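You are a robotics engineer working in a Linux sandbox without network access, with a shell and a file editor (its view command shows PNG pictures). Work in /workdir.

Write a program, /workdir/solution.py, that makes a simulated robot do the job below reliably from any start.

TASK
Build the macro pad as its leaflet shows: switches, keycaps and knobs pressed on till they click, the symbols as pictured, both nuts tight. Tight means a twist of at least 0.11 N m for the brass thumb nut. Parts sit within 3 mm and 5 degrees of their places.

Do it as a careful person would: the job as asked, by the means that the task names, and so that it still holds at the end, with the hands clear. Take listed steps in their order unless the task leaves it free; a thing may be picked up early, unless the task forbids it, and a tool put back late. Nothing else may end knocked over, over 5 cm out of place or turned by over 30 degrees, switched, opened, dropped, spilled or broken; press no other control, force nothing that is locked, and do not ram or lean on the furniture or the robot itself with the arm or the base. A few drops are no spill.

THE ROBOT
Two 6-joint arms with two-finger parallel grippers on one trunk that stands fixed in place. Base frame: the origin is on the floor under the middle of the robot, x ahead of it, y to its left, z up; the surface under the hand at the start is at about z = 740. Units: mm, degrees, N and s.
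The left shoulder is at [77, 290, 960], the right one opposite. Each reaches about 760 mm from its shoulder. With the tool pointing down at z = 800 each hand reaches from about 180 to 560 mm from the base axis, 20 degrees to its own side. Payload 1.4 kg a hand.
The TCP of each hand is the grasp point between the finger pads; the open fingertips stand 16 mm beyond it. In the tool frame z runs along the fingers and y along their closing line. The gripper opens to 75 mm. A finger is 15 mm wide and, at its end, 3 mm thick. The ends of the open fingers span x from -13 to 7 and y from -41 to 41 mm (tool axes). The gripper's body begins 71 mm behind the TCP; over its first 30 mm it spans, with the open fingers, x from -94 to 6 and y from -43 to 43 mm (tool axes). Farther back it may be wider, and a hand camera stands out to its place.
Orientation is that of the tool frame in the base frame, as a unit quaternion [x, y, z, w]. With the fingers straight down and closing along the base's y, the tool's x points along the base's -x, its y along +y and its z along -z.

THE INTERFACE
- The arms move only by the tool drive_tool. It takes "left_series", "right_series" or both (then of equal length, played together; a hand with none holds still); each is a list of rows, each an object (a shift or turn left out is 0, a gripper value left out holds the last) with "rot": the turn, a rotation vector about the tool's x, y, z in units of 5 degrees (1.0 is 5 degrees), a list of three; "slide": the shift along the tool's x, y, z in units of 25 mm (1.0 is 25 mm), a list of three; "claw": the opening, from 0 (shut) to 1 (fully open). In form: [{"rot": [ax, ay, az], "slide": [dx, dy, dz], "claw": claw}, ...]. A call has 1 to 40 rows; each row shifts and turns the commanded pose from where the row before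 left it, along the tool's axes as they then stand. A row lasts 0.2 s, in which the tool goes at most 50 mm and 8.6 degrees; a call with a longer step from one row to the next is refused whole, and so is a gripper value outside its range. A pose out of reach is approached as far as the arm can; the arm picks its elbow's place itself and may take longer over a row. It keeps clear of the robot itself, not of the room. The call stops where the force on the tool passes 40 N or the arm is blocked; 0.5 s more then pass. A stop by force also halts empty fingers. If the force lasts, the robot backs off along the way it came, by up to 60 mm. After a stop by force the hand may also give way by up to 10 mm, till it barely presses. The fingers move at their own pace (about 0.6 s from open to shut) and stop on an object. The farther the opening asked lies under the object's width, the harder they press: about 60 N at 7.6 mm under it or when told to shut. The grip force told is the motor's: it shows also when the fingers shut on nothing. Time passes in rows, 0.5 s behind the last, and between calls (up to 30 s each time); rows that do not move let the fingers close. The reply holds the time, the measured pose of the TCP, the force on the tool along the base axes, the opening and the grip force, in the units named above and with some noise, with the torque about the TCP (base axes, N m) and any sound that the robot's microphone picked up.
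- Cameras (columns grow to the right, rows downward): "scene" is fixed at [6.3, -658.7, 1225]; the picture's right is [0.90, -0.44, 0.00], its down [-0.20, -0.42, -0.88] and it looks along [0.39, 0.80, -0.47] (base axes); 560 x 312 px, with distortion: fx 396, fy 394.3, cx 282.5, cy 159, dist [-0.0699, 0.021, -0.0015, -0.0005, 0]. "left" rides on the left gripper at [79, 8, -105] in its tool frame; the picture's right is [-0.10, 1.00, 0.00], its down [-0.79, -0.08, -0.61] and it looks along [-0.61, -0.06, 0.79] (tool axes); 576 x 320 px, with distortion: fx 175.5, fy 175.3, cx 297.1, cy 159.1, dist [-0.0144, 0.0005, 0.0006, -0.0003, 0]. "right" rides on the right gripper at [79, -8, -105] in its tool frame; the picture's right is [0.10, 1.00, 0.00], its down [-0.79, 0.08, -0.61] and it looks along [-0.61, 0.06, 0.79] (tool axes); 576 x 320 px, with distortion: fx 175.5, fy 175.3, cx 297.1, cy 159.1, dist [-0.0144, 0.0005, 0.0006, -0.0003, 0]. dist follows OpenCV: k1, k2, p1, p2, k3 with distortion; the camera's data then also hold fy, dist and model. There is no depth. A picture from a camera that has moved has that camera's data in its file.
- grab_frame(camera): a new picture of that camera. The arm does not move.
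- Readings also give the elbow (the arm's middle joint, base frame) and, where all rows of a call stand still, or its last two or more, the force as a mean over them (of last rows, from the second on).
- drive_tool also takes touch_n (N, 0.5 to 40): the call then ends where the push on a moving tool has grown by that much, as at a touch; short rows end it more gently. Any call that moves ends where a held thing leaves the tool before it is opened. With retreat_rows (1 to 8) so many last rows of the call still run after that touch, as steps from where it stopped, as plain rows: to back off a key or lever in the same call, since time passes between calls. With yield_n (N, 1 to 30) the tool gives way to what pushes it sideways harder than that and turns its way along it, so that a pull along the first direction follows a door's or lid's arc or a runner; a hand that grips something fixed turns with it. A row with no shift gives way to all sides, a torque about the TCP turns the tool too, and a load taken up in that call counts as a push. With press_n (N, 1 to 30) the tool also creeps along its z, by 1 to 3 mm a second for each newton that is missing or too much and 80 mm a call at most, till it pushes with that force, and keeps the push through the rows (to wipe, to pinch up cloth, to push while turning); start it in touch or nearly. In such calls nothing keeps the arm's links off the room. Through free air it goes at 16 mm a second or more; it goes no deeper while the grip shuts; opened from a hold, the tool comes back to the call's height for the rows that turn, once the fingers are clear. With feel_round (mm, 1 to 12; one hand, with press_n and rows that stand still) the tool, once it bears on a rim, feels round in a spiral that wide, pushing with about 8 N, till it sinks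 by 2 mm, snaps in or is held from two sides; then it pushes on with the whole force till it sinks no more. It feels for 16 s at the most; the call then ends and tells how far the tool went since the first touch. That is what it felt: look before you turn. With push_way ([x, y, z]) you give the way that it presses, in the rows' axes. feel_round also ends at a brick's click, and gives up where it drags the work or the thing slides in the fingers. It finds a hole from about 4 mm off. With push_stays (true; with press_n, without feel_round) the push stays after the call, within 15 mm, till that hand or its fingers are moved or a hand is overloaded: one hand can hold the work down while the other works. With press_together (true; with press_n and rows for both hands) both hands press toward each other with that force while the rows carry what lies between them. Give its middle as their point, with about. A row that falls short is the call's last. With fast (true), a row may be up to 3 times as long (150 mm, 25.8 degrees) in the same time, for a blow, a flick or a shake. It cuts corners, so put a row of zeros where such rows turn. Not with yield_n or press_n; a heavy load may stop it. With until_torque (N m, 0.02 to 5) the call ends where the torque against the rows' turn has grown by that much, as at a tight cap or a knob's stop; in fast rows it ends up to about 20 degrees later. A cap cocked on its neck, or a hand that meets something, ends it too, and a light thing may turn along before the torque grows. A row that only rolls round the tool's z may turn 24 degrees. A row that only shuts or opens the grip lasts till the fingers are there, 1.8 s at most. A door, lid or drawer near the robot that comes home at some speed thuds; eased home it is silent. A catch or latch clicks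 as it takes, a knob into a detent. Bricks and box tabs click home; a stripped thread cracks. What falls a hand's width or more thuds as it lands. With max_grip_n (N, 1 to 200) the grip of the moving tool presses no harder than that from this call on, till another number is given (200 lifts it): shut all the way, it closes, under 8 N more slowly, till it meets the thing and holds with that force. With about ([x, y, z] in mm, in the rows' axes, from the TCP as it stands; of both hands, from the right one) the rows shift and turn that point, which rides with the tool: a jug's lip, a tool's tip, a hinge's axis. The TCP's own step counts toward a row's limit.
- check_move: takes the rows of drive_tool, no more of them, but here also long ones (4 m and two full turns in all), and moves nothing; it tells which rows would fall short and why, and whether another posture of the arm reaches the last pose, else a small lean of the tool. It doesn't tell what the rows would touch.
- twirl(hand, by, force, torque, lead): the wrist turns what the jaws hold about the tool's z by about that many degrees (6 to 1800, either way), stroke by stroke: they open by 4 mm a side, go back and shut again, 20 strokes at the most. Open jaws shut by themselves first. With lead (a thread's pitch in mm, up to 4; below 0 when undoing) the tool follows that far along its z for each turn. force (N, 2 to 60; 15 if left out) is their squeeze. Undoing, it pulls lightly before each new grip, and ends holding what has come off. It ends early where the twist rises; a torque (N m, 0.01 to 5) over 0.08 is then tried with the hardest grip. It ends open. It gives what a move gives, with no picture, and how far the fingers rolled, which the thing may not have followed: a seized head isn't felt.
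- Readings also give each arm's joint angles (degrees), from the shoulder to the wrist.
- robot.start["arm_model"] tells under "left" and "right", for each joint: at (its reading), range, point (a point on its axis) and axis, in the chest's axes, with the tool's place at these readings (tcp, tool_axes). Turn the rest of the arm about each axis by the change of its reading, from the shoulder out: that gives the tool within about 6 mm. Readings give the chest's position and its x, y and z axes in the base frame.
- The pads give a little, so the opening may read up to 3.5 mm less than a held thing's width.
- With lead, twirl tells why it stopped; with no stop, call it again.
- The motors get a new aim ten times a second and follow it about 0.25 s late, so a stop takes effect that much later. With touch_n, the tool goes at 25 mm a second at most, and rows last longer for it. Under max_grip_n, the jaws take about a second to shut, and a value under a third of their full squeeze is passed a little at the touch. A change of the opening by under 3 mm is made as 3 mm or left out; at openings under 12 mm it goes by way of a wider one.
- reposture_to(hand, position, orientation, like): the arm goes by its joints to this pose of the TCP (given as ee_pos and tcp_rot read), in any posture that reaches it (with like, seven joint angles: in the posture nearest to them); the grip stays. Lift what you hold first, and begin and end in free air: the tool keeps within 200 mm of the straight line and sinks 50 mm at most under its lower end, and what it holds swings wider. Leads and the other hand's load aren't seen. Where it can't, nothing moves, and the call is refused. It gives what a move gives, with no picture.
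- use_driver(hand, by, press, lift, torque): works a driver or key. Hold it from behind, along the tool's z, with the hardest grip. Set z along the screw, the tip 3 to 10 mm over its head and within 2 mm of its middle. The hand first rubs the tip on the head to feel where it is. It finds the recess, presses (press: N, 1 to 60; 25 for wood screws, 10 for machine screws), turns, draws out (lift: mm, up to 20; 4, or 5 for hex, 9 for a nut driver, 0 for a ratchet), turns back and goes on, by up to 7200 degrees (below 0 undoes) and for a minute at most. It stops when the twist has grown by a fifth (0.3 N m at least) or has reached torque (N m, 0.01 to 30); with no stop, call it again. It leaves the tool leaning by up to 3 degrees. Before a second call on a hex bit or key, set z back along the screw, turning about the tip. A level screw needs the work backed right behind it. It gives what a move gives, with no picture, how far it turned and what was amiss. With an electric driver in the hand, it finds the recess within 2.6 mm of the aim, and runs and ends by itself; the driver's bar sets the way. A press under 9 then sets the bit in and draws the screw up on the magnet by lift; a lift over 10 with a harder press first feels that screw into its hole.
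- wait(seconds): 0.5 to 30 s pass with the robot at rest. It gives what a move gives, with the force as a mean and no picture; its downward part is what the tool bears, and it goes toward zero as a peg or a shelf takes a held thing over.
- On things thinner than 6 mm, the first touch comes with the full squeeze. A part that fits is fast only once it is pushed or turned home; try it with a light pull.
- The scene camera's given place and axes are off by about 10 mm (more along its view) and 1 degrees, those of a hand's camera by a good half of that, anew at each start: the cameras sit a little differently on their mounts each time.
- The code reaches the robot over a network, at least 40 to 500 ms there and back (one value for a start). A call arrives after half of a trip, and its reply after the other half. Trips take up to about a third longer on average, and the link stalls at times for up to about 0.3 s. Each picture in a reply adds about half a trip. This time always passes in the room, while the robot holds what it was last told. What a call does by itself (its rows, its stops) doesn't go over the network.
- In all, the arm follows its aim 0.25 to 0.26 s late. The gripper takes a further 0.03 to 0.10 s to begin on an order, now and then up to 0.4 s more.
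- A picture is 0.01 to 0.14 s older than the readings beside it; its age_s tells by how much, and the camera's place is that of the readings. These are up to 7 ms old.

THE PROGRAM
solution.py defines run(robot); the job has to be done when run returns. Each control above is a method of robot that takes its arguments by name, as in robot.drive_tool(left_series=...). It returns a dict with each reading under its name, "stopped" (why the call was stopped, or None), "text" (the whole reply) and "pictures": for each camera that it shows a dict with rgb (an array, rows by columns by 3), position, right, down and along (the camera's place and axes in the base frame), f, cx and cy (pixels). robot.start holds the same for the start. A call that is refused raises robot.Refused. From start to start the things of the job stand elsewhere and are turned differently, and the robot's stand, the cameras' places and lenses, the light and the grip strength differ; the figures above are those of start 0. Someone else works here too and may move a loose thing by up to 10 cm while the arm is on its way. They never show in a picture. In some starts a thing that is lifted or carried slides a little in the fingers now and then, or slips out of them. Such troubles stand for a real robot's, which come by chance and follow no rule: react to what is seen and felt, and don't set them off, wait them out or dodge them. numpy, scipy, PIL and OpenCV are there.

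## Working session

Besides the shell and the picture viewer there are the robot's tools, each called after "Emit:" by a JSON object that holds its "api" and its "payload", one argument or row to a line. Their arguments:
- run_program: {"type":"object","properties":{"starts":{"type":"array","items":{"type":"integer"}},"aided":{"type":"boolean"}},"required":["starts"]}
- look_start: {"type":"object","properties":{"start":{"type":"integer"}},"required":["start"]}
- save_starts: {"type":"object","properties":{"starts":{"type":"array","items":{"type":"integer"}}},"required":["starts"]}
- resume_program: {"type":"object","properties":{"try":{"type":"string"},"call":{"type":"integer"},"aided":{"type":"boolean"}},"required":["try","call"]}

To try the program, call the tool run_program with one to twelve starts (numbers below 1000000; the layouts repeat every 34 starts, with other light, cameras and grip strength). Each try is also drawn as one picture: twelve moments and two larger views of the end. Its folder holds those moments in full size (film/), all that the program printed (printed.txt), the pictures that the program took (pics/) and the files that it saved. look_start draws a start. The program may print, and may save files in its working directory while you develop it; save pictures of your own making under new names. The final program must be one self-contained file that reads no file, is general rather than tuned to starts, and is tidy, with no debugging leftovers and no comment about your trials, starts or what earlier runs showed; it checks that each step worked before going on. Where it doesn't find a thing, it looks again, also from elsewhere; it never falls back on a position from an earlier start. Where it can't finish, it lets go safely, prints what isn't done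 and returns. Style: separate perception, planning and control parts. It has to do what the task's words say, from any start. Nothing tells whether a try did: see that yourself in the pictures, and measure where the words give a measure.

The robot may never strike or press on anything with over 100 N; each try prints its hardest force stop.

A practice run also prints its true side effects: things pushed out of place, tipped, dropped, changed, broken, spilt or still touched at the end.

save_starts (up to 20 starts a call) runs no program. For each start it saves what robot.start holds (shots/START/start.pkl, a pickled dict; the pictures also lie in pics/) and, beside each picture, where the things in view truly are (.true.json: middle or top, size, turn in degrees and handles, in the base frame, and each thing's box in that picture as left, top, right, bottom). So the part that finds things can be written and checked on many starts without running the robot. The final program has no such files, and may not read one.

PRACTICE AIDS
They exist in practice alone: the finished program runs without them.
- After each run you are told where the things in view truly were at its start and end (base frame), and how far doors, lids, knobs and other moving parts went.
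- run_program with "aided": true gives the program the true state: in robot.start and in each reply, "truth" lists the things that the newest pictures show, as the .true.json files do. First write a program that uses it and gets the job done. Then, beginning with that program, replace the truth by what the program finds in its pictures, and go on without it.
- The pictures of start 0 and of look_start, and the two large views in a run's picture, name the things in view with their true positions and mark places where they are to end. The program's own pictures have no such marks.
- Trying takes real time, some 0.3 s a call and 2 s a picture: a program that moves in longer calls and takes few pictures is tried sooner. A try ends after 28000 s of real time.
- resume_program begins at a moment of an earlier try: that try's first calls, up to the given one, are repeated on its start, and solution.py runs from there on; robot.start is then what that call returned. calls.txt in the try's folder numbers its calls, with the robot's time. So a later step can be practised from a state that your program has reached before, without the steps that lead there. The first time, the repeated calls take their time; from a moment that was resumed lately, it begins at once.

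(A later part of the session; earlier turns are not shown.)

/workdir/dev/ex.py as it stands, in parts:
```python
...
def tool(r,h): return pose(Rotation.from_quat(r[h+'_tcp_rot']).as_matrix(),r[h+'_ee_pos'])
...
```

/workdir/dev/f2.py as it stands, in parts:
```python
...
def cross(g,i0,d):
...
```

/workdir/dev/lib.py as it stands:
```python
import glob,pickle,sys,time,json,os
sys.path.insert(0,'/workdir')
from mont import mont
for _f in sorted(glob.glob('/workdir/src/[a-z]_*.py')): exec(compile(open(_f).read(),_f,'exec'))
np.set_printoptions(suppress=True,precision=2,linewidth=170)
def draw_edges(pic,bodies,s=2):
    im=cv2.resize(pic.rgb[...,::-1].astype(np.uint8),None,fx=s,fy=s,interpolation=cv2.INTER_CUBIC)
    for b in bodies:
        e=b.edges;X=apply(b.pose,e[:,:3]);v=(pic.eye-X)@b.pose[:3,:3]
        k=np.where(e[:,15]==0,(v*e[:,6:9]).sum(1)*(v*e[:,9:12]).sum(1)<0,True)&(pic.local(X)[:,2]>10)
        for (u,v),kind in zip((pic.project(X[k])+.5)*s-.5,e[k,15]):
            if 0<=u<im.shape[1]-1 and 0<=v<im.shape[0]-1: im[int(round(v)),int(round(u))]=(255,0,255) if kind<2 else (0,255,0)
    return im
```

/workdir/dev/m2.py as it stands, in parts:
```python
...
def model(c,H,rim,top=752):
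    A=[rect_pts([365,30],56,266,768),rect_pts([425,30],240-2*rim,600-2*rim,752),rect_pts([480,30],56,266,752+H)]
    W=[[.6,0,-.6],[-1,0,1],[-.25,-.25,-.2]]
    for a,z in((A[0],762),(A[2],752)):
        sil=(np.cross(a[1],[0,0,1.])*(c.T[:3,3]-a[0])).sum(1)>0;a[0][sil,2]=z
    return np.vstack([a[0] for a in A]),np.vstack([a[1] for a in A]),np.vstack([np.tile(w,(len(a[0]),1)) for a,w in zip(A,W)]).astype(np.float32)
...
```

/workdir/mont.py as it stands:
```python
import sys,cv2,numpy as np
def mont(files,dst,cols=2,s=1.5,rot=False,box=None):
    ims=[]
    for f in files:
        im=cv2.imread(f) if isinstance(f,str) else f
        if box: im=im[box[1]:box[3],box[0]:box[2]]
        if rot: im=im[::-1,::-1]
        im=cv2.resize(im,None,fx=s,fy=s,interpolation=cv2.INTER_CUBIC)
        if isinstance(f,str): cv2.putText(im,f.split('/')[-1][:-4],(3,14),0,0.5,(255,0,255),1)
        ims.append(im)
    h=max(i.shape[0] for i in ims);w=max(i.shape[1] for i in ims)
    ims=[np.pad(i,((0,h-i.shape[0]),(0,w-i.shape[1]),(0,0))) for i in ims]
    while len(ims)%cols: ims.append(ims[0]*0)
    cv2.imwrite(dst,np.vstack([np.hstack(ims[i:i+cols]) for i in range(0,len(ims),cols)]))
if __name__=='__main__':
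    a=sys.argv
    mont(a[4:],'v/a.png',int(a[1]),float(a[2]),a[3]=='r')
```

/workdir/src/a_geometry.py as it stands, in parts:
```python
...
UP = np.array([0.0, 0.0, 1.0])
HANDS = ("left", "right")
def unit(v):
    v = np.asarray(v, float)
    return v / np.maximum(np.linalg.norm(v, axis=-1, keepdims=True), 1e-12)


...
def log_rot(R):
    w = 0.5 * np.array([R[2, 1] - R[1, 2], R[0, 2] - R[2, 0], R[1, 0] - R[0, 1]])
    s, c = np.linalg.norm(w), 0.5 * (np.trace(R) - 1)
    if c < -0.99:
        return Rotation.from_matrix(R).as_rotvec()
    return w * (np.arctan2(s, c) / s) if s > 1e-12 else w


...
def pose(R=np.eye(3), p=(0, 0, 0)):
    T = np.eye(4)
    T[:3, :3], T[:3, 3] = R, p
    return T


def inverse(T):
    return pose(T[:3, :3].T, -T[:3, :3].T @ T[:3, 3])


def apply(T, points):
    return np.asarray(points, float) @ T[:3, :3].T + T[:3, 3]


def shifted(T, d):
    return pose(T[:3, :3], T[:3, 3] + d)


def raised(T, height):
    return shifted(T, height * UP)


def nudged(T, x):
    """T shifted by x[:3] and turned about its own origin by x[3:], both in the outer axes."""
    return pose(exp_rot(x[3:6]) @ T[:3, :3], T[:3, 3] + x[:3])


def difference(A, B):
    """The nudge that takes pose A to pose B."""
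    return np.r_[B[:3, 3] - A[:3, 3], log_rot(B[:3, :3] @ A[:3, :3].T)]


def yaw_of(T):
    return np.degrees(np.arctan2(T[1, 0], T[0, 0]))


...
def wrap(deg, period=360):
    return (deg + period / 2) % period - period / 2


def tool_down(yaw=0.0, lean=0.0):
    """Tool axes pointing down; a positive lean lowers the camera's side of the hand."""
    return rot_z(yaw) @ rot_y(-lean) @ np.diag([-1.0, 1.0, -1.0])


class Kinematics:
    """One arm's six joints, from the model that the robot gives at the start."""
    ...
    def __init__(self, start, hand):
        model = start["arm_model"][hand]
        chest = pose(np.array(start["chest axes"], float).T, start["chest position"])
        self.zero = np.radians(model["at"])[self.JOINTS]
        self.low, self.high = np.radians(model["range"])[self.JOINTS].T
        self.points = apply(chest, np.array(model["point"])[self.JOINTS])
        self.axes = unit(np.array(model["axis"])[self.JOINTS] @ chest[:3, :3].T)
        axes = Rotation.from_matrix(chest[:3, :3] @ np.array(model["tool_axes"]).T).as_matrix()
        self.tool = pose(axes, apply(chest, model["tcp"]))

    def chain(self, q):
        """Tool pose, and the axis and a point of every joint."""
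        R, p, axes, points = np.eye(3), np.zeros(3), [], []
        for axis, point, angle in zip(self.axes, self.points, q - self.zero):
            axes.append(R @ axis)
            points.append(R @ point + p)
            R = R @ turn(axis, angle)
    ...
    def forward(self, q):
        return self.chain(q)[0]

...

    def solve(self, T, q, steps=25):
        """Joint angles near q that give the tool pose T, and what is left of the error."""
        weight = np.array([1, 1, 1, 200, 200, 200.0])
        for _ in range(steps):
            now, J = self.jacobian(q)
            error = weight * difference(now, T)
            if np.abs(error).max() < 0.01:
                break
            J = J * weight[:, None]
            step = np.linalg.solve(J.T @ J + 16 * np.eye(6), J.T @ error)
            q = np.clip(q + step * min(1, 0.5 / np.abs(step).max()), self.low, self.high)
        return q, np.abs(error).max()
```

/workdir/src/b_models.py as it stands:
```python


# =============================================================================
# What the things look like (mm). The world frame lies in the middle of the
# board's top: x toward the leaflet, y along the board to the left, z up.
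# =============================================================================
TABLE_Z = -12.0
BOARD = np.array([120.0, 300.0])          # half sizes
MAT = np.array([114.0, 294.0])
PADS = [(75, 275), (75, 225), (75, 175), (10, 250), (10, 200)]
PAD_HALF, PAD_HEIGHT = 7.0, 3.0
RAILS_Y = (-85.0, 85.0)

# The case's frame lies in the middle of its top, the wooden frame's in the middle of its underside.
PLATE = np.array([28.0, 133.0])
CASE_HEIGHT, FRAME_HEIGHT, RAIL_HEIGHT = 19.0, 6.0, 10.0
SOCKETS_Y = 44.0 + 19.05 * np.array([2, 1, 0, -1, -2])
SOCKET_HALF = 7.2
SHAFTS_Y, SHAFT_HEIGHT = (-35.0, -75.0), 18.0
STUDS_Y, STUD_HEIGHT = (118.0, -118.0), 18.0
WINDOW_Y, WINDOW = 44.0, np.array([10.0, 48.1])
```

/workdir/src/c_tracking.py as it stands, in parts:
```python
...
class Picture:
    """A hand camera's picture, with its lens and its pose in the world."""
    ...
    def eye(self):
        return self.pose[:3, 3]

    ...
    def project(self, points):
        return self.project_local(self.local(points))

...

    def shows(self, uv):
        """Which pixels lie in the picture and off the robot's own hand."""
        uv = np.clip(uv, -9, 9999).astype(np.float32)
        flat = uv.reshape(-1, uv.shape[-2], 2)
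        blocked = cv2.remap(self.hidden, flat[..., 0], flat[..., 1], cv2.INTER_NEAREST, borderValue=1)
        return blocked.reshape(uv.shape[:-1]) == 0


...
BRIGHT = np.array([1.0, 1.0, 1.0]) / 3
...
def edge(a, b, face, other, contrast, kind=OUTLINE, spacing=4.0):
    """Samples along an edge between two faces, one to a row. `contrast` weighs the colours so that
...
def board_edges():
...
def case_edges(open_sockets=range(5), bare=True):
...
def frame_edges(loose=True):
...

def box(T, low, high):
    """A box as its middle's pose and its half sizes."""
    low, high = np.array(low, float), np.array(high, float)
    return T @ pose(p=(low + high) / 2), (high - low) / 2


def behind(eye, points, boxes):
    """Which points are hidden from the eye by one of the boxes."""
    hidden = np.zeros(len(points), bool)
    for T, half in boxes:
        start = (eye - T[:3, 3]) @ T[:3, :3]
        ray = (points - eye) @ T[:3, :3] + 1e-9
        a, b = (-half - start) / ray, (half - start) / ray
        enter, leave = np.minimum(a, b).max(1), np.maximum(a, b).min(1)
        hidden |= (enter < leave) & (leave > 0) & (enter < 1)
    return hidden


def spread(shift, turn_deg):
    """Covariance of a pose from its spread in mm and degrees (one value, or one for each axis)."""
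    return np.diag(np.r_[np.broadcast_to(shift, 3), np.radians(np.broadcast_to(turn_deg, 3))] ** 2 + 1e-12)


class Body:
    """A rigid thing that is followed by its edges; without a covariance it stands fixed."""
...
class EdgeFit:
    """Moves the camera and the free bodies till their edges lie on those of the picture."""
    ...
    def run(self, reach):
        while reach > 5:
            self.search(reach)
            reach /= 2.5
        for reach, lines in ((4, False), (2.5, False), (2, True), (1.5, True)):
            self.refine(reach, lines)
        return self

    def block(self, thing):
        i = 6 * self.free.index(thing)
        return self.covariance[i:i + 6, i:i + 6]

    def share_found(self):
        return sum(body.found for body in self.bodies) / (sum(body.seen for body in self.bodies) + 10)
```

```bash
cd /workdir && cp src/a_geometry.py dev/old_geometry.py && python3 - <<'EOF'
s=open('src/a_geometry.py').read()
i=s.index('    def solve(self, T, q, steps=25):')
s=s[:i]+'''    def _flat(self, v, outward):
        """A vector in the arm's upright plane as a complex number."""
        return (v * outward).sum(-1) + 1j * v[..., 2]

    def _angles(self, R, p):
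        """The joint angles but for a constant each, in closed form, and the elbow's cosine."""
        wrist = R @ self.wrist + p - self.points[0]
        outward = unit(wrist * (1, 1, 0))
        side = np.cross(UP, outward)
        roll = R @ (self.axes[5] @ self.tool[:3, :3])
        swing = unit(np.cross(side, roll)) * np.sign(np.cross(self.axes[1], self.axes[5]) @ self.axes[4])
        pitch = self._flat(swing, outward) / self.swing
        span = self._flat(wrist, outward) - self.links[0] - self.links[3] * pitch
        upper, lower = np.abs(self.links[1:3])
        cosine = (np.abs(span) ** 2 - upper ** 2 - lower ** 2) / (2 * upper * lower)
        elbow = np.arccos(np.clip(cosine, -1, 1))
        shoulder = -np.angle(span) - np.angle(upper + lower * np.exp(1j * elbow))

        def between(a, b, axis):
            return np.arctan2((np.cross(a, b) * axis).sum(-1), (a * b).sum(-1))

        return np.stack([np.arctan2(outward[..., 1], outward[..., 0]) * self.axes[0, 2], shoulder, elbow,
                         -np.angle(pitch) - shoulder - elbow, between(side, roll, swing),
                         between(swing, R[..., 0], roll)], -1), cosine

    def solve(self, T):
        """Joint angles for one tool pose or a stack of them, and the margin to the limits (degrees)."""
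        q, cosine = self._angles(T[..., :3, :3], T[..., :3, 3])
        middle = (self.low + self.high) / 2
        q = middle + wrap(q + self.offsets - middle, 2 * np.pi)
        margin = np.minimum(np.minimum(q - self.low, self.high - q).min(-1), np.arccos(np.clip(cosine, -1, 1)) - 0.2)
        return q, np.degrees(margin - np.maximum(cosine - 1, 0))
'''
s=s.replace('''        self.tool = pose(axes, apply(chest, model["tcp"]))
''','''        self.tool = pose(axes, apply(chest, model["tcp"]))
        wrist = self.points[4] + self.axes[4] * ((self.points[5] - self.points[4]) @ self.axes[4])
        outward = unit(np.cross(self.axes[1], UP))
        self.wrist = apply(inverse(self.tool), wrist)
        self.links = self._flat(np.diff(np.vstack([self.points[:4], wrist]), axis=0), outward)
        self.swing = self._flat(self.axes[4], outward)
        self.offsets = self.zero - self._angles(self.tool[:3, :3], self.tool[:3, 3])[0]
''')
open('src/a_geometry.py','w').write(s)
s=open('src/b_models.py').read()
s+='''
# A finger in the tool frame: its flat front, then (z, x of its back edge, thickness) from the tip upward.
FINGER_FRONT, FINGER_TIP, WIDEST = 7.0, 16.0, 75.0
FINGER = np.array([(16, -4, 2.85), (-12, -25, 7.7), (-47.6, -45, 21.9), (-62, -52, 25)])
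PALM = np.array([(-94, -47, -135), (8, 47, -62)], float)
'''
open('src/b_models.py','w').write(s)
s=open('src/c_tracking.py').read()
s=s.replace('''def box(T, low, high):''','''def finger_edges(opening):
    rows, dark, front = [], -BRIGHT / 0.5, (1, 0, 0)
    for side in (-1, 1):
        outer = [(FINGER_FRONT, side * (opening / 2 + thick), z) for z, _, thick in FINGER]
        inner = [(FINGER_FRONT, side * opening / 2, z) for z, _, _ in FINGER]
        back = [(x, side * opening / 2, z) for z, x, _ in FINGER]
        inward = (0, -side, 0)
        rows += [edge(outer[0], outer[1], front, unit((0, side, 0.17)), dark, spacing=2),
                 edge(outer[1], outer[2], front, unit((0, side, 0.4)), dark, spacing=2)[:10],
                 edge(inner[0], inner[1], front, inward, dark, spacing=2),
                 edge(inner[0], back[0], inward, UP, dark, spacing=2)[1:],
                 edge(back[0], back[1], inward, (-0.8, 0, 0.6), dark, spacing=2)]
    return np.vstack(rows)


def corners(low, high):
    return np.array(np.meshgrid(*zip(low, high))).reshape(3, -1).T.astype(float)


def hand_hulls(opening):
    """The fingers and the palm as convex sets of points in the tool frame."""
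    hulls = [corners(*PALM), corners((-52, -opening / 2 - 26, -80), (8, opening / 2 + 26, -58))]
    for side in (-1, 1):
        rings = [corners((x, side * opening / 2, z), (FINGER_FRONT, side * (opening / 2 + thick), z))
                 for z, x, thick in FINGER]
        hulls += [np.vstack(pair) for pair in zip(rings, rings[1:])]
    return hulls


def box(T, low, high):''')
s=s.replace('''    def shows(self, uv):''','''    def outline(self, points):
        return cv2.convexHull(self.project(points).astype(np.float32))[:, 0]

    def hide(self, points, margin=2):
        """Marks the convex hull of the points as covered."""
        outline = [np.rint(np.clip(self.outline(points), -5000, 5000) * 8).astype(np.int32)]
        cv2.fillPoly(self.hidden, outline, 1, shift=3)
        cv2.polylines(self.hidden, outline, True, 1, 2 * margin, shift=3)

    def shows(self, uv):''')
open('src/c_tracking.py','w').write(s)
EOF
cd dev && cat > f4.py <<'EOF'
from lib import *
st=pickle.load(open('../shots/0/start.pkl','rb'))
for h in HANDS:
    k=Kinematics(st,h);rng=np.random.default_rng(0);Q=rng.uniform([-1,-.5,.5,-1.4,.3,-2],[1,1.4,2.4,1.4,2.8,2],(300,6));T=np.array([k.forward(q) for q in Q])
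    t=time.time();q,m=k.solve(T);e=np.degrees(abs(q-Q)).max(1);print(h,np.percentile(e,[50,80,90]),time.time()-t,np.degrees(k.offsets),m[:5])
R=[];ims=[]
for s in range(36):
    st=pickle.load(open(f'../shots/{s}/start.pkl','rb'))
    for h in HANDS:
        k=Kinematics(st,h);p=Picture(st['pictures'][h]);M=inverse(k.tool)@p.reported;p.pose=M
        B=[Body(finger_edges(st[h+'_opening']))]
        f=EdgeFit(p,spread(6,.5),B).run(14);d=difference(M,p.pose)
        c=f.block(p);tip=np.array([0,0,10])-p.eye;G=np.c_[np.eye(3),-np.cross(np.eye(3),tip).T*-1]
        G=np.c_[np.eye(3),np.cross(np.eye(3),tip).T]
        R.append(np.r_[M[:3,3],d[:3],np.degrees(d[3:]),np.sqrt(np.diag(G@c@G.T)),f.share_found()])
        if s<3:
            for u in hand_hulls(75): p.hide(apply(np.eye(4),u))
            im=draw_edges(p,B,3);e=cv2.resize(p.hidden,None,fx=3,fy=3,interpolation=0);im[cv2.morphologyEx(e,cv2.MORPH_GRADIENT,np.ones((2,2)))>0]=(0,255,0);ims.append(im[330:,450:1350])
R=np.array(R);print(R[:16]);print(R.mean(0),R.std(0),np.sort(R[:,-1])[:10])
mont(ims,'/workdir/v/a.png',2,.85)
EOF
python3 f4.py
```

```text
left [0.01 0.01 0.02] 0.001889944076538086 [ -0.    90.    13.74  77.13  -0.01 180.  ] [ 7.95  4.04 35.98  6.54 10.86]
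right [0.01 0.03 0.04] 0.0015664100646972656 [-0.01 90.   13.76 75.36  0.   -0.  ] [ 7.8   4.05 35.97  6.51 10.86]
[[  78.79    8.24 -104.07    2.74    1.26  -10.65    0.08   -0.04   -0.05    0.23    0.16    0.51    0.78]
 [  79.1    -7.82 -104.51   -6.22    5.31    4.06   -0.28    0.24    0.15    0.18    0.19    0.46    0.79]
 [  78.7     6.83 -104.36   -2.06    0.82    5.1     0.39    0.24   -0.24    0.19    0.17    0.5     0.65]
 [  79.4    -7.82 -104.58   -3.04    1.94    1.88   -0.15    0.38    0.08    0.2     0.19    0.49    0.88]
 [  78.29    7.33 -104.26   -7.42  -10.24    3.72    0.06    0.35    0.19    0.17    0.18    0.5     0.78]
 [  79.15   -8.1  -104.68    5.49   -0.65   -1.03    0.21    0.54   -0.15    0.22    0.18    0.49    0.88]
 [  78.18    7.2  -103.85   -1.77    3.22   -6.99    0.35    0.34   -0.25    0.2     0.17    0.51    0.88]
 [  79.35   -7.7  -104.17    0.5    -3.29    4.85   -0.42    0.24    0.21    0.2     0.17    0.44    0.87]
 [  78.73    8.44 -104.17    4.5     2.1   -14.22   -0.03    0.37    0.02    0.22    0.16    0.51    0.88]
 [  79.09   -7.88 -104.48    1.89   -6.91    2.78    0.03    0.28    0.04    0.22    0.18    0.5     0.88]
 [  78.73    8.85 -104.22   -5.3     2.88    2.52    0.04    0.28   -0.02    0.19    0.16    0.4     0.89]
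 [  79.16   -7.69 -104.52    2.57   -4.13    1.64   -0.31    0.41    0.19    0.22    0.18    0.49    0.87]
 [  79.25    6.44 -103.94   -1.96    2.03   -6.92   -0.27    0.06    0.11    0.22    0.18    0.52    0.89]
 [  79.34   -7.7  -104.6    -3.82    3.64   -5.64    0.08    0.21   -0.11    0.2     0.19    0.57    0.88]
 [  79.01    8.85 -103.59    1.17    1.73   -1.41    0.13    0.15   -0.07    0.25    0.17    0.48    0.8 ]
 [  78.88   -7.96 -104.17   -0.06   -1.57   -1.21    0.11    0.34   -0.05    0.2     0.18    0.47    0.89]]
[  79.08   -0.11 -104.24   -0.22    0.01    0.07    0.      0.3     0.      0.21    0.18    0.48    0.84] [0.58 7.75 0.28 4.   3.54 5.45 0.23 0.14 0.14 0.02 0.01 0.05 0.06] [0.65 0.66 0.67 0.67 0.7  0.73 0.78 0.78 0.78 0.78]
```

View /workdir/v/a.png

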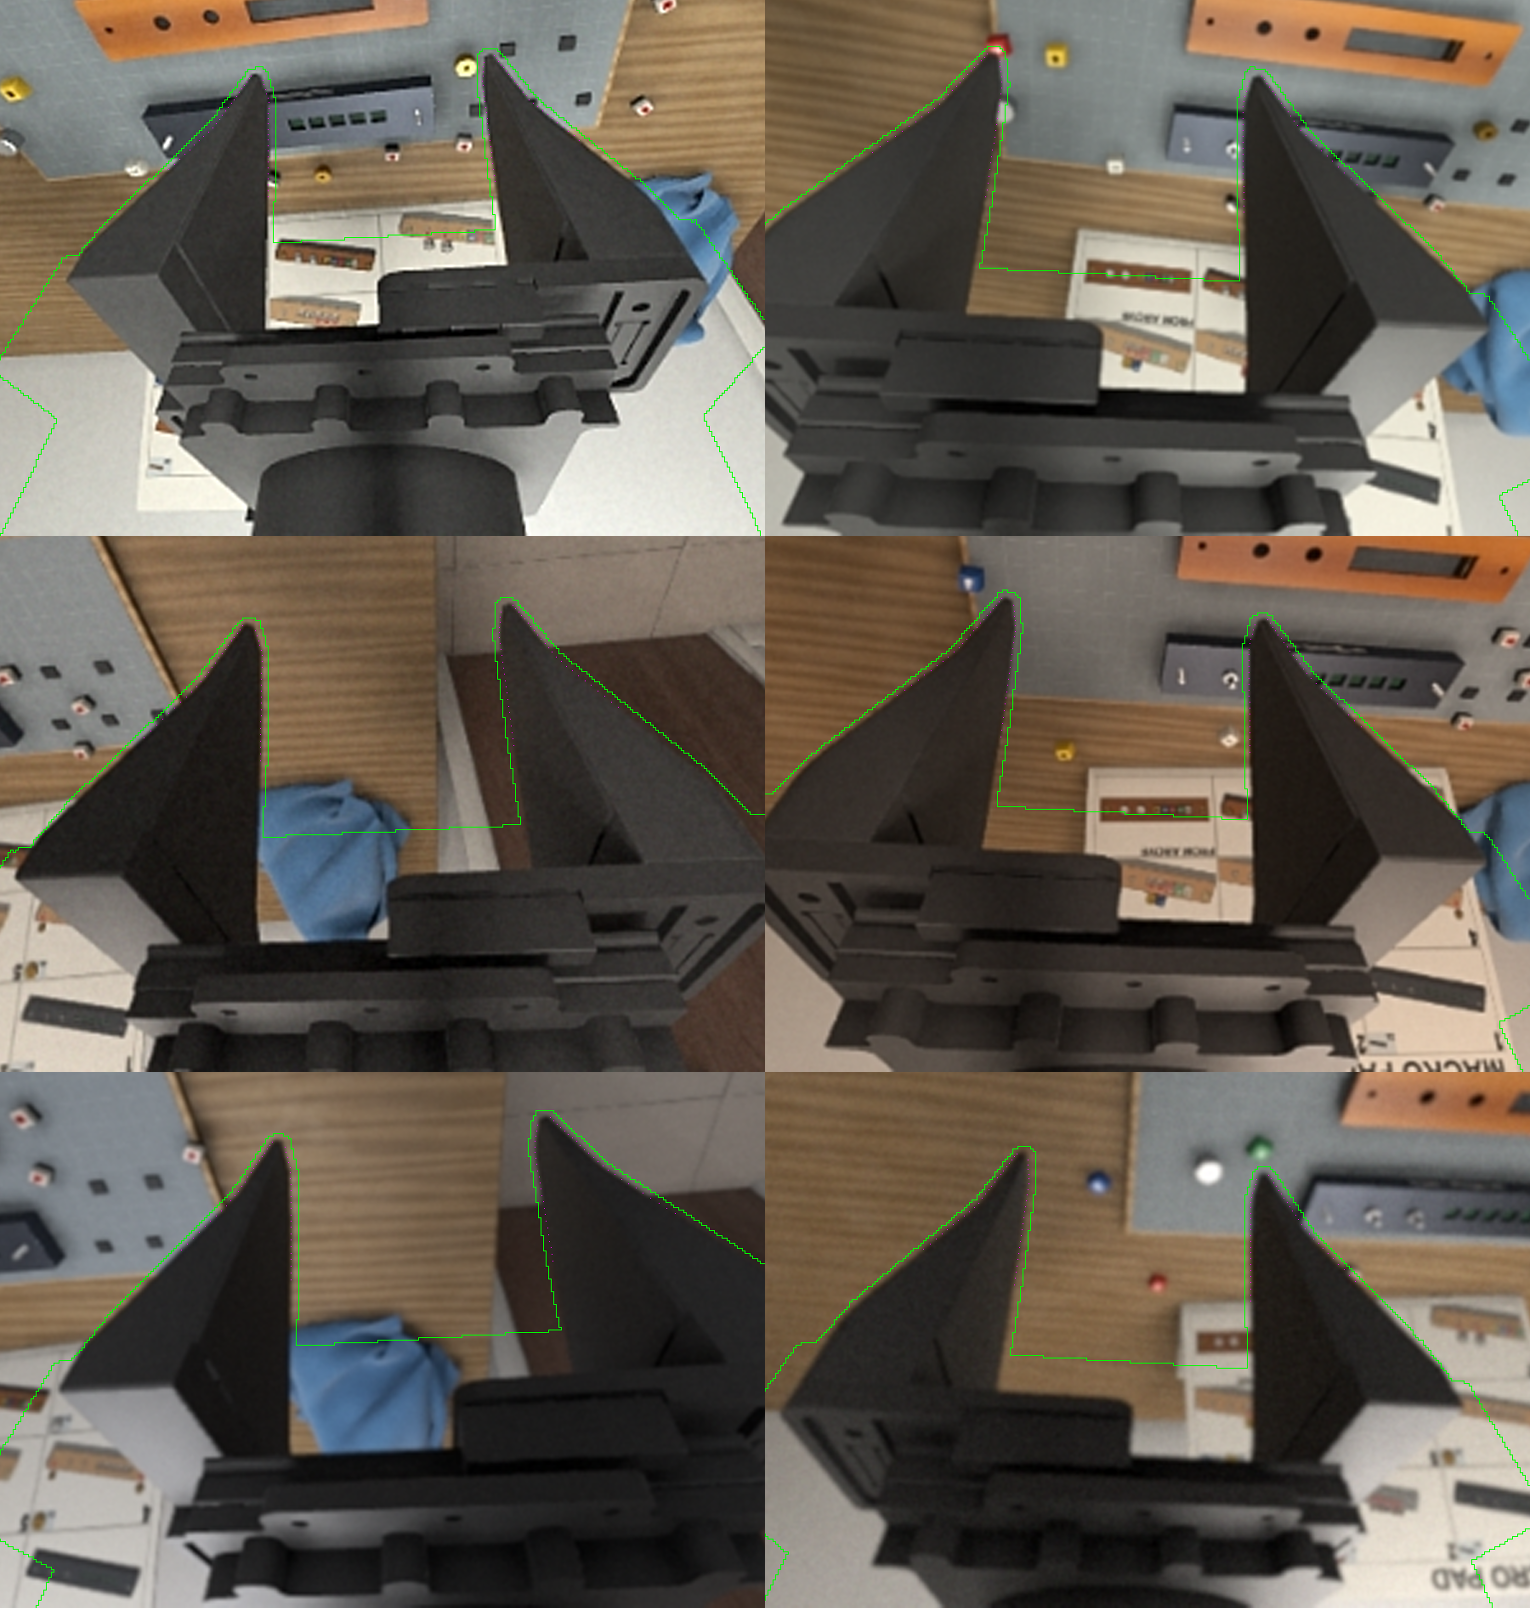

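```bash
cd /workdir && python3 - <<'EOF'
s=open('src/a_geometry.py').read()
i=s.index('    def solve(self, T):')
s=s[:i]+'''    def solve(self, T):
        """Joint angles for one tool pose or a stack of them; out of reach, the elbow's is overstretched."""
        q, cosine = self._angles(T[..., :3, :3], T[..., :3, 3])
        q[..., 2] -= np.maximum(cosine - 1, 0)
        middle = (self.low + self.high) / 2
        return middle + wrap(q + self.offsets - middle, 2 * np.pi)

    def margin(self, q):
        """How far (degrees) the joints stay from their limits and the elbow from being stretched."""
        limits = np.minimum(q - self.low, self.high - q).min(-1)
        return np.degrees(np.minimum(limits, q[..., 2] - self.offsets[2] - 0.2))
'''
open('src/a_geometry.py','w').write(s)
EOF
cat > src/e_estimation.py <<'EOF'


# =============================================================================
# Perception: where a hand truly is
# =============================================================================
class HandModel:
    """Maps joint readings to the true pose of the camera and the tool in the world. A Kalman filter
    learns the errors of the stand, the wrist and the joints from the pictures."""
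    STAND, WRIST, OFFSET, GAIN, LEAD, LOCAL = (slice(i, i + 6) for i in range(0, 36, 6))
    MIDDLE = np.radians([15, 40, 80, 60, 90, 0])
    LOCAL_SPREAD = np.radians([0.15, 0.15, 0.2, 0.25, 0.2, 0.3])

    def __init__(self, kinematics, picture):
        self.kinematics = kinematics
        self.given_mount = inverse(kinematics.tool) @ picture.reported
        self.mount, self.mount_covariance = self.given_mount, spread((5, 5, 6), 0.5)
        self.stand = np.eye(4)
        self.x = np.zeros(36)
        self.x[self.LEAD] = (-0.4, 0, 0, 0, 0, 0)
        self.P = np.diag(np.r_[np.diag(spread((8, 8, 3), 0.4)), np.diag(spread(5, 2)),
                               np.radians([1, 1, 1.5, 2, 2, 2]) ** 2, np.full(6, 0.015 ** 2),
                               np.full(6, 0.25 ** 2), self.LOCAL_SPREAD ** 2])

    def _base(self):
        return nudged(self.stand, self.x[self.STAND])

    def _camera_on_wrist(self):
        return nudged(np.eye(4), self.x[self.WRIST]) @ self.given_mount

    def _shift(self, lead):
        return self.x[self.OFFSET] + self.x[self.LOCAL] + self.x[self.LEAD] * np.clip(lead, -0.012, 0.012)

    def _true_joints(self, q, lead):
        return q + self._shift(lead) + self.x[self.GAIN] * (q - self.MIDDLE)

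    def camera(self, q, lead):
        return self._base() @ self.kinematics.forward(self._true_joints(q, lead)) @ self._camera_on_wrist()

    def tool(self, q, lead=0.0):
        return self.camera(q, lead) @ inverse(self.mount)

    def joints(self, T, lead=0.0):
        """The readings at which the tool has the pose T, or each pose of a stack."""
        q = self.kinematics.solve(inverse(self._base()) @ T @ self.mount @ inverse(self._camera_on_wrist()))
        return self.MIDDLE + (q - self._shift(lead) - self.MIDDLE) / (1 + self.x[self.GAIN])

    def jacobian(self, q, lead, point):
        """How a point that rides with the hand moves, in the world, with each joint."""
        base = self._base()
        T, J = self.kinematics.jacobian(self._true_joints(q, lead))
        R = np.kron(np.eye(2), base[:3, :3])
        return carry(point - apply(base, T[:3, 3])) @ R @ J

    def predict(self, q, lead):
        """The camera's pose, its covariance and its derivative by the filter's state."""
        camera, base = self.camera(q, lead), self._base()
        eye = camera[:3, 3]
        wrist = base @ self.kinematics.forward(self._true_joints(q, lead))
        J = self.jacobian(q, lead, eye)
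        H = np.hstack([carry(eye - base[:3, 3]), carry(eye - wrist[:3, 3]) @ np.kron(np.eye(2), wrist[:3, :3]),
                       J, J * (q - self.MIDDLE), J * np.clip(lead, -0.012, 0.012), J])
        return camera, H @ self.P @ H.T, H

    def moved(self, step):
        """What was learned of the last posture fades with the way that the joints go."""
        keep = np.ones(36)
        keep[self.LOCAL] = np.exp(-0.02 - np.linalg.norm(step) / 1.5 - np.abs(step))
        self.x = self.x * keep
        self.P = self.P * np.outer(keep, keep)
        self.P[self.LOCAL, self.LOCAL] += np.diag((1 - keep[self.LOCAL] ** 2) * self.LOCAL_SPREAD ** 2)

    def doubt_stand(self, shift, turn_deg):
        """The board, and with it the world frame, may have moved."""
        H = carry(self._base()[:3, 3])
        self.P[self.STAND, self.STAND] += H @ spread((shift, shift, 0), (0, 0, turn_deg)) @ H.T

    def learn(self, H, step, before, after):
        """Takes in a fit that moved the camera by `step` and narrowed its covariance."""
        information = np.linalg.inv(after) - np.linalg.inv(before)
        gain = self.P @ H.T @ np.linalg.inv(np.eye(6) + information @ (H @ self.P @ H.T + spread(0.1, 0.03)))
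        self.x = self.x + gain @ np.linalg.solve(after, step)
        self.P = self.P - gain @ information @ H @ self.P
        self.P = (self.P + self.P.T) / 2

    def fit_mount(self, picture, opening):
        """Refines the camera's place on the hand from the outline of the empty fingers."""
        picture.pose = self.mount
        wide = self.mount_covariance[2, 2] > 4
        fit = EdgeFit(picture, self.mount_covariance, [Body(finger_edges(opening))]).run(14 if wide else 4)
        if fit.share_found() > 0.55:
            self.mount, self.mount_covariance = picture.pose, fit.block(picture) + spread(0.03, 0.001)
        return fit.share_found() > 0.55
EOF
python3 - <<'EOF'
s=open('/workdir/src/a_geometry.py').read()
s=s.replace('''def yaw_of(T):''','''def carry(offset):
    """Turns a small nudge of one point of a rigid body into that of the point at this offset."""
    G = np.eye(6)
    G[:3, 3:] = np.cross(np.eye(3), offset).T
    return G


def yaw_of(T):''')
open('/workdir/src/a_geometry.py','w').write(s)
EOF
cat > src/h_arm.py <<'EOF'


# =============================================================================
# Control: one arm
# =============================================================================
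class Trouble(Exception):
    """A step did not go as planned."""


class Arm:
    """Drives one arm in its joint space, against the joints' friction and softness."""
    STIFFNESS = np.array([80, 80, 80, 10, 10, 10.0])      # N m / rad
    STICKY = np.radians([0.5, 0.25, 0.3, 1.0, 1.0, 1.0])  # how readily each joint is used for a correction
    SAFE_Z = 75.0

    def __init__(self, robot, hand):
        self.robot, self.hand = robot, hand
        self.side = 1 if hand == "left" else -1
        self.kinematics = Kinematics(robot.start, hand)
        self.model = HandModel(self.kinematics, Picture(robot.start["pictures"][hand]))
        self.q = self.aim = self.kinematics.zero
        self.command = self.kinematics.tool
        self.band = np.radians([[-0.27, -0.95, -0.9, -0.2, -0.38, -0.33], [0.27, 0.95, 0.3, 0.55, 0.38, 0.33]])
        self.read(robot.start)

    @property
    def lead(self):
        return self.aim - self.q

    @property
    def tool(self):
        return self.model.tool(self.q, self.lead)

    def set_joints(self, q):
        self.model.moved(q - self.q)
        self.q = q

    def read(self, reply):
        def value(name):
            return reply[f"{self.hand}_{name}"]

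        q = np.radians(value("joint angles"))[Kinematics.JOINTS]
        T, J = self.kinematics.jacobian(q)
        error = difference(T, pose(Rotation.from_quat(value("tcp_rot")).as_matrix(), value("ee_pos")))
        weight = np.r_[np.full(3, 15.0), np.full(3, 1000.0)]
        J = J * weight[:, None]
        self.set_joints(q + np.linalg.solve(J.T @ J + 1500 ** 2 * np.eye(6), J.T @ (weight * error)))
        self.opening, self.grip, self.force = value("opening"), value("grip_force"), np.array(value("contact_force"))
        self.reply = reply

    def margin(self, T):
        return self.kinematics.margin(self.model.joints(T))

    def resync(self):
        self.aim, self.command = self.q, self.kinematics.forward(self.q)

    def play(self, aims, opening=None, **options):
        """Commands these joint angles, a row each. Returns why the arm stopped early, if it did."""
        path, command, last = [], self.command, self.aim
        for aim in aims:
            size = difference(command, self.kinematics.forward(aim))
            count = int(max(np.linalg.norm(size[:3]) / 42, np.degrees(np.linalg.norm(size[3:])) / 7.5)) + 1
            for i in range(1, count + 1):
                q = last + (aim - last) * i / count
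                T = self.kinematics.forward(q)
                step = inverse(command) @ T
                row = {"rot": (np.degrees(log_rot(step[:3, :3])) / 5).tolist(), "slide": (step[:3, 3] / 25).tolist()}
                if opening is not None:
                    row["claw"] = float(np.clip(opening / WIDEST, 0, 1))
                path.append((row, q, T))
                command = T
            last = aim
        for i in range(0, len(path), 40):
            part = path[i:i + 40]
            reply = self.robot.drive_tool(**{f"{self.hand}_series": [row for row, _, _ in part]}, **options)
            self.read(reply)
            _, self.aim, self.command = part[-1]
            if reply["stopped"] or "out of reach" in reply["text"]:
                self.resync()
                return reply["stopped"] or "out of reach"
        return None

    def fingers(self, opening, rows=1, **options):
        return self.play([self.aim] * rows, opening, **options)

    def follow(self, joints, opening=None, **options):
        """Goes through these joint angles, aiming ahead of each by as much as friction holds back."""
        lead, last, aims, run = self.lead, self.q, [], np.zeros(6)
        for q in joints:
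            step = q - last
            run = np.where(run * step > 0, run, 0) + step
            lead = np.clip(lead + np.where(np.abs(run) > 0.003, 4 * step, 0), *self.band)
            aims.append(q + lead)
            last = q
        stopped = self.play(aims, opening, **options)
        if not stopped:
            for j in np.flatnonzero(np.abs(run) > 0.04):
                way = int(run[j] > 0)
                self.band[way, j] += 0.15 * np.clip(self.lead[j] - self.band[way, j], -0.01, 0.01)
        return stopped

    def line(self, start, end, step):
        """Joint angles along the straight line between two poses."""
        way = difference(start, end)
        count = int(max(np.linalg.norm(way[:3]), np.degrees(np.linalg.norm(way[3:])) * 4) / step) + 1
        return self.model.joints(np.array([nudged(start, way * (i + 1) / count) for i in range(count)]))

    def within_reach(self, T):
        """The pose, drawn toward the shoulder as far as it takes to reach it."""
        inward = unit((self.model.stand[:3, 3] + self.kinematics.points[0] - T[:3, 3]) * (1, 1, 0))
        poses = np.array([shifted(T, inward * d) for d in range(0, 80, 4)])
        margins = self.margin(poses)
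        return poses[np.argmax(np.minimum(margins, 6))]

    def slide(self, T, step=10.0, **options):
        """A straight move."""
        joints = self.line(self.tool, T, step)
        if self.kinematics.margin(joints).min() < -3:
            raise Trouble("a pose is out of reach")
        return self.follow(joints, **options)

    def travel(self, T, opening=None, height=SAFE_Z):
        """Goes up, across at a safe height and down to the pose."""
        now = self.tool
        first, second = (self.within_reach(raised(P, max(0, height - P[2, 3]))) for P in (now, T))
        joints = list(self.line(now, first, 15))
        start, end = self.model.joints(np.array([first, second]))
        count = int(np.degrees(np.abs(end - start) * (2, 2, 1.5, 1, 1, 1)).max() / 7) + 1
        floor = min(first[2, 3], second[2, 3])
        for i in range(1, count + 1):
            between = self.model.tool(start + (end - start) * i / count)
            lifted = self.within_reach(raised(between, floor - between[2, 3])) if between[2, 3] < floor - 3 else between
            joints.append(self.model.joints(lifted))
        joints += [joints[-1]] + list(self.line(second, T, 10))
        stopped = self.follow(joints, opening)
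        if stopped:
            raise Trouble(f"the {self.hand} arm was stopped: {stopped}")

    def correct(self, error, point):
        """One small step that takes out this error of a point of the hand, by the nimbler joints."""
        weight = np.r_[np.full(3, 1 / 0.4), np.full(3, 1 / np.radians(1.0))]
        J = self.model.jacobian(self.q, self.lead, point) * weight[:, None]
        scale = self.STICKY * max(1.0, np.linalg.norm(error[:3]) / 3, np.degrees(np.linalg.norm(error[3:])))
        step = np.linalg.solve(J.T @ J + np.diag(scale ** -2), J.T @ (weight * error))
        edge_lead = np.where(step > 0, self.band[1], self.band[0])
        wanted = np.clip(np.abs(step) / np.radians(0.15), 0, 1)
        slack = np.maximum((0.7 * edge_lead - self.lead) * np.sign(step), 0) * np.sign(step)
        return self.play([self.aim + 0.8 * step + wanted ** 2 * slack])

    def settle(self, T, across=0.7, along=1.0, point=(0, 0, 10), tries=12):
        """Corrects till a point of the hand is within these distances, level and in height, of its goal."""
        for attempt in range(tries + 1):
            error = self.error(T, point)
            if (np.linalg.norm(error[:2]) < across and abs(error[2]) < along
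                    and np.linalg.norm(error[3:]) < np.radians(1.5)):
                return True
            if attempt < tries:
                error[2] = np.sign(error[2]) * max(abs(error[2]) - along / 3, 0)
                if self.correct(error, apply(self.tool, point)):
                    break
        return False

    def error(self, T, point=(0, 0, 10)):
        offset = pose(p=point)
        return difference(self.tool @ offset, T @ offset)

    def load(self, force, point, torque=(0, 0, 0)):
        """The change of aim with which the hand pushes with this force (N) and torque (N m) at a point."""
        J = self.model.jacobian(self.q, self.lead, point)
        return J.T @ np.r_[np.asarray(force) / 1000, torque] / self.STIFFNESS
EOF
cat > src/i_cell.py <<'EOF'


# =============================================================================
# Control: both arms and what is known of the room
# =============================================================================
def planar(shift, turn_deg):
    return spread((shift, shift, 0.01), (0.002, 0.002, turn_deg))


class Cell:
    """Takes pictures and keeps the poses of the hands, the case and the frame up to date."""

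    def __init__(self, robot):
        self.robot = robot
        self.arms = [Arm(robot, hand) for hand in HANDS]
        self.board = Body(board_edges())
        self.case = Body(case_edges(), pose(p=(55, 0, CASE_HEIGHT)), planar(1, 0.4),
                         [box(np.eye(4), (*-PLATE, -CASE_HEIGHT), (*PLATE, 0))])
        self.frame = Body(frame_edges(), pose(p=(-60, 0, RAIL_HEIGHT)), planar(1, 0.4), frame_boxes())

    def other(self, arm):
        return self.arms[1 - self.arms.index(arm)]

    def snap(self, arm):
        picture = Picture(self.robot.grab_frame(camera=arm.hand)["pictures"][arm.hand])
        arm.set_joints(arm.kinematics.solve(picture.reported @ inverse(arm.model.given_mount)))
        return picture

    def mask(self, arm, picture):
        picture.pose = arm.model.mount
        for hull in hand_hulls(arm.opening):
            picture.hide(hull)

    def locate(self, arm, picture, widen):
        """Fits the camera's pose, and those of the case and the frame, to a picture."""
        predicted, covariance, H = arm.model.predict(arm.q, arm.lead)
        covariance = 2 * covariance + spread(0.5 + widen, 0.15 + widen / 4)
        sigma = np.sqrt(np.diag(covariance))
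        reach = np.clip(2.5 * picture.K[0, 0] * (sigma[:3].max() / max(predicted[2, 3], 100) + sigma[3:].max()), 4, 36)
        bodies = [self.board, self.case, self.frame]
        before = [body.pose for body in bodies]
        picture.pose = predicted
        fit = EdgeFit(picture, covariance, bodies).run(reach)
        picture.share = fit.share_found()
        if picture.share < 0.45:
            picture.pose = predicted
            for body, T in zip(bodies, before):
                body.pose = T
            return False
        picture.step = difference(predicted, picture.pose)
        picture.covariance = fit.block(picture)
        arm.model.learn(H, picture.step, covariance, picture.covariance)
        for body in fit.free[1:]:
            body.covariance = fit.block(body) + planar(0.05, 0.02)
        return True

    def look(self, arm):
        picture = self.snap(arm)
        self.mask(arm, picture)
        picture.located = self.locate(arm, picture, 0) or self.locate(arm, picture, 5)
        return picture
EOF
python3 - <<'EOF'
s=open('/workdir/src/c_tracking.py').read()
s=s.replace('''def behind(eye, points, boxes):''','''def frame_boxes():
    """The wooden frame as four boxes round its window."""
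    (x, y), (a, b) = PLATE, WINDOW
    spans = [(-x, -y, -a, y), (a, -y, x, y), (-a, -y, a, WINDOW_Y - b), (-a, WINDOW_Y + b, a, y)]
    return [box(np.eye(4), (x0, y0, 0), (x1, y1, FRAME_HEIGHT)) for x0, y0, x1, y1 in spans]


def behind(eye, points, boxes):''')
open('/workdir/src/c_tracking.py','w').write(s)
EOF
cat > dev/ex.py <<'EOF'
from lib import *
def begin(robot):
    c=Cell(robot)
    b=np.array([t for t in robot.start['truth'] if 'frame' in t['name']][0]['centre'])+[60,0,-13]
    c.origin=b
    for a in c.arms:
        a.model.stand=pose(p=-b)
        a.model.fit_mount(Picture(robot.start['pictures'][a.hand]),a.opening)
    return c
def park(c,a): a.travel(pose(tool_down(a.side*20),np.array([270,a.side*400,960])-c.origin))
def notes(r): return [l for l in r['text'].split('\n') if not l.startswith(('left_','right_','chest','truth','clock')) and 'joints allow' not in l]
def deg6(d): return np.r_[d[:3],np.degrees(d[3:])].round(2)
def truth(c,name,r=None):
    r=r or c.robot.grab_frame(camera='scene')
    return [dict(t,p=np.array(t['centre'])-c.origin) for t in r['truth'] if name in t['name']]
EOF
cat > solution.py <<'EOF'
import sys; sys.path.insert(0,'/workdir/dev')
from ex import *
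def run(robot):
    c=begin(robot);L,a=c.arms;rng=np.random.default_rng(1)
    park(c,L)
    for i in range(3):
        a.travel(pose(tool_down(30*i,20),[-60,-100-30*i,150-30*i]))
        p=c.snap(a);print('mount',a.model.fit_mount(p,a.opening),a.model.mount[:3,3])
        c.mask(a,p);print(c.locate(a,p,0),p.share,deg6(p.step))
    n=0
    while n<14:
        T=pose(tool_down(rng.uniform(-30,100),rng.uniform(0,25)),[rng.uniform(-100,100),rng.uniform(-250,0),58])
        if a.margin(raised(T,25))<10: continue
        n+=1
        a.travel(raised(T,25),opening=30);e=a.error(raised(T,25));p=c.look(a)
        print('hover',deg6(e),'step',deg6(p.step),round(p.share,2))
        a.slide(raised(T,4),step=5)
        for k in range(3):
            E=[a.error(T)[:3].round(1).tolist()]
            while len(E)<12 and not a.settle(T,tries=0): a.settle(T,tries=1);E.append(a.error(T)[:3].round(1).tolist())
            p=c.look(a);print('  ',E,'seen',deg6(a.error(T)))
            if a.settle(T,tries=0): break
    print(np.degrees(a.band),a.model.x.reshape(6,6)*np.r_[1,1,1,57,57,57],sep='\n')
EOF
```

```text
(no output)
```

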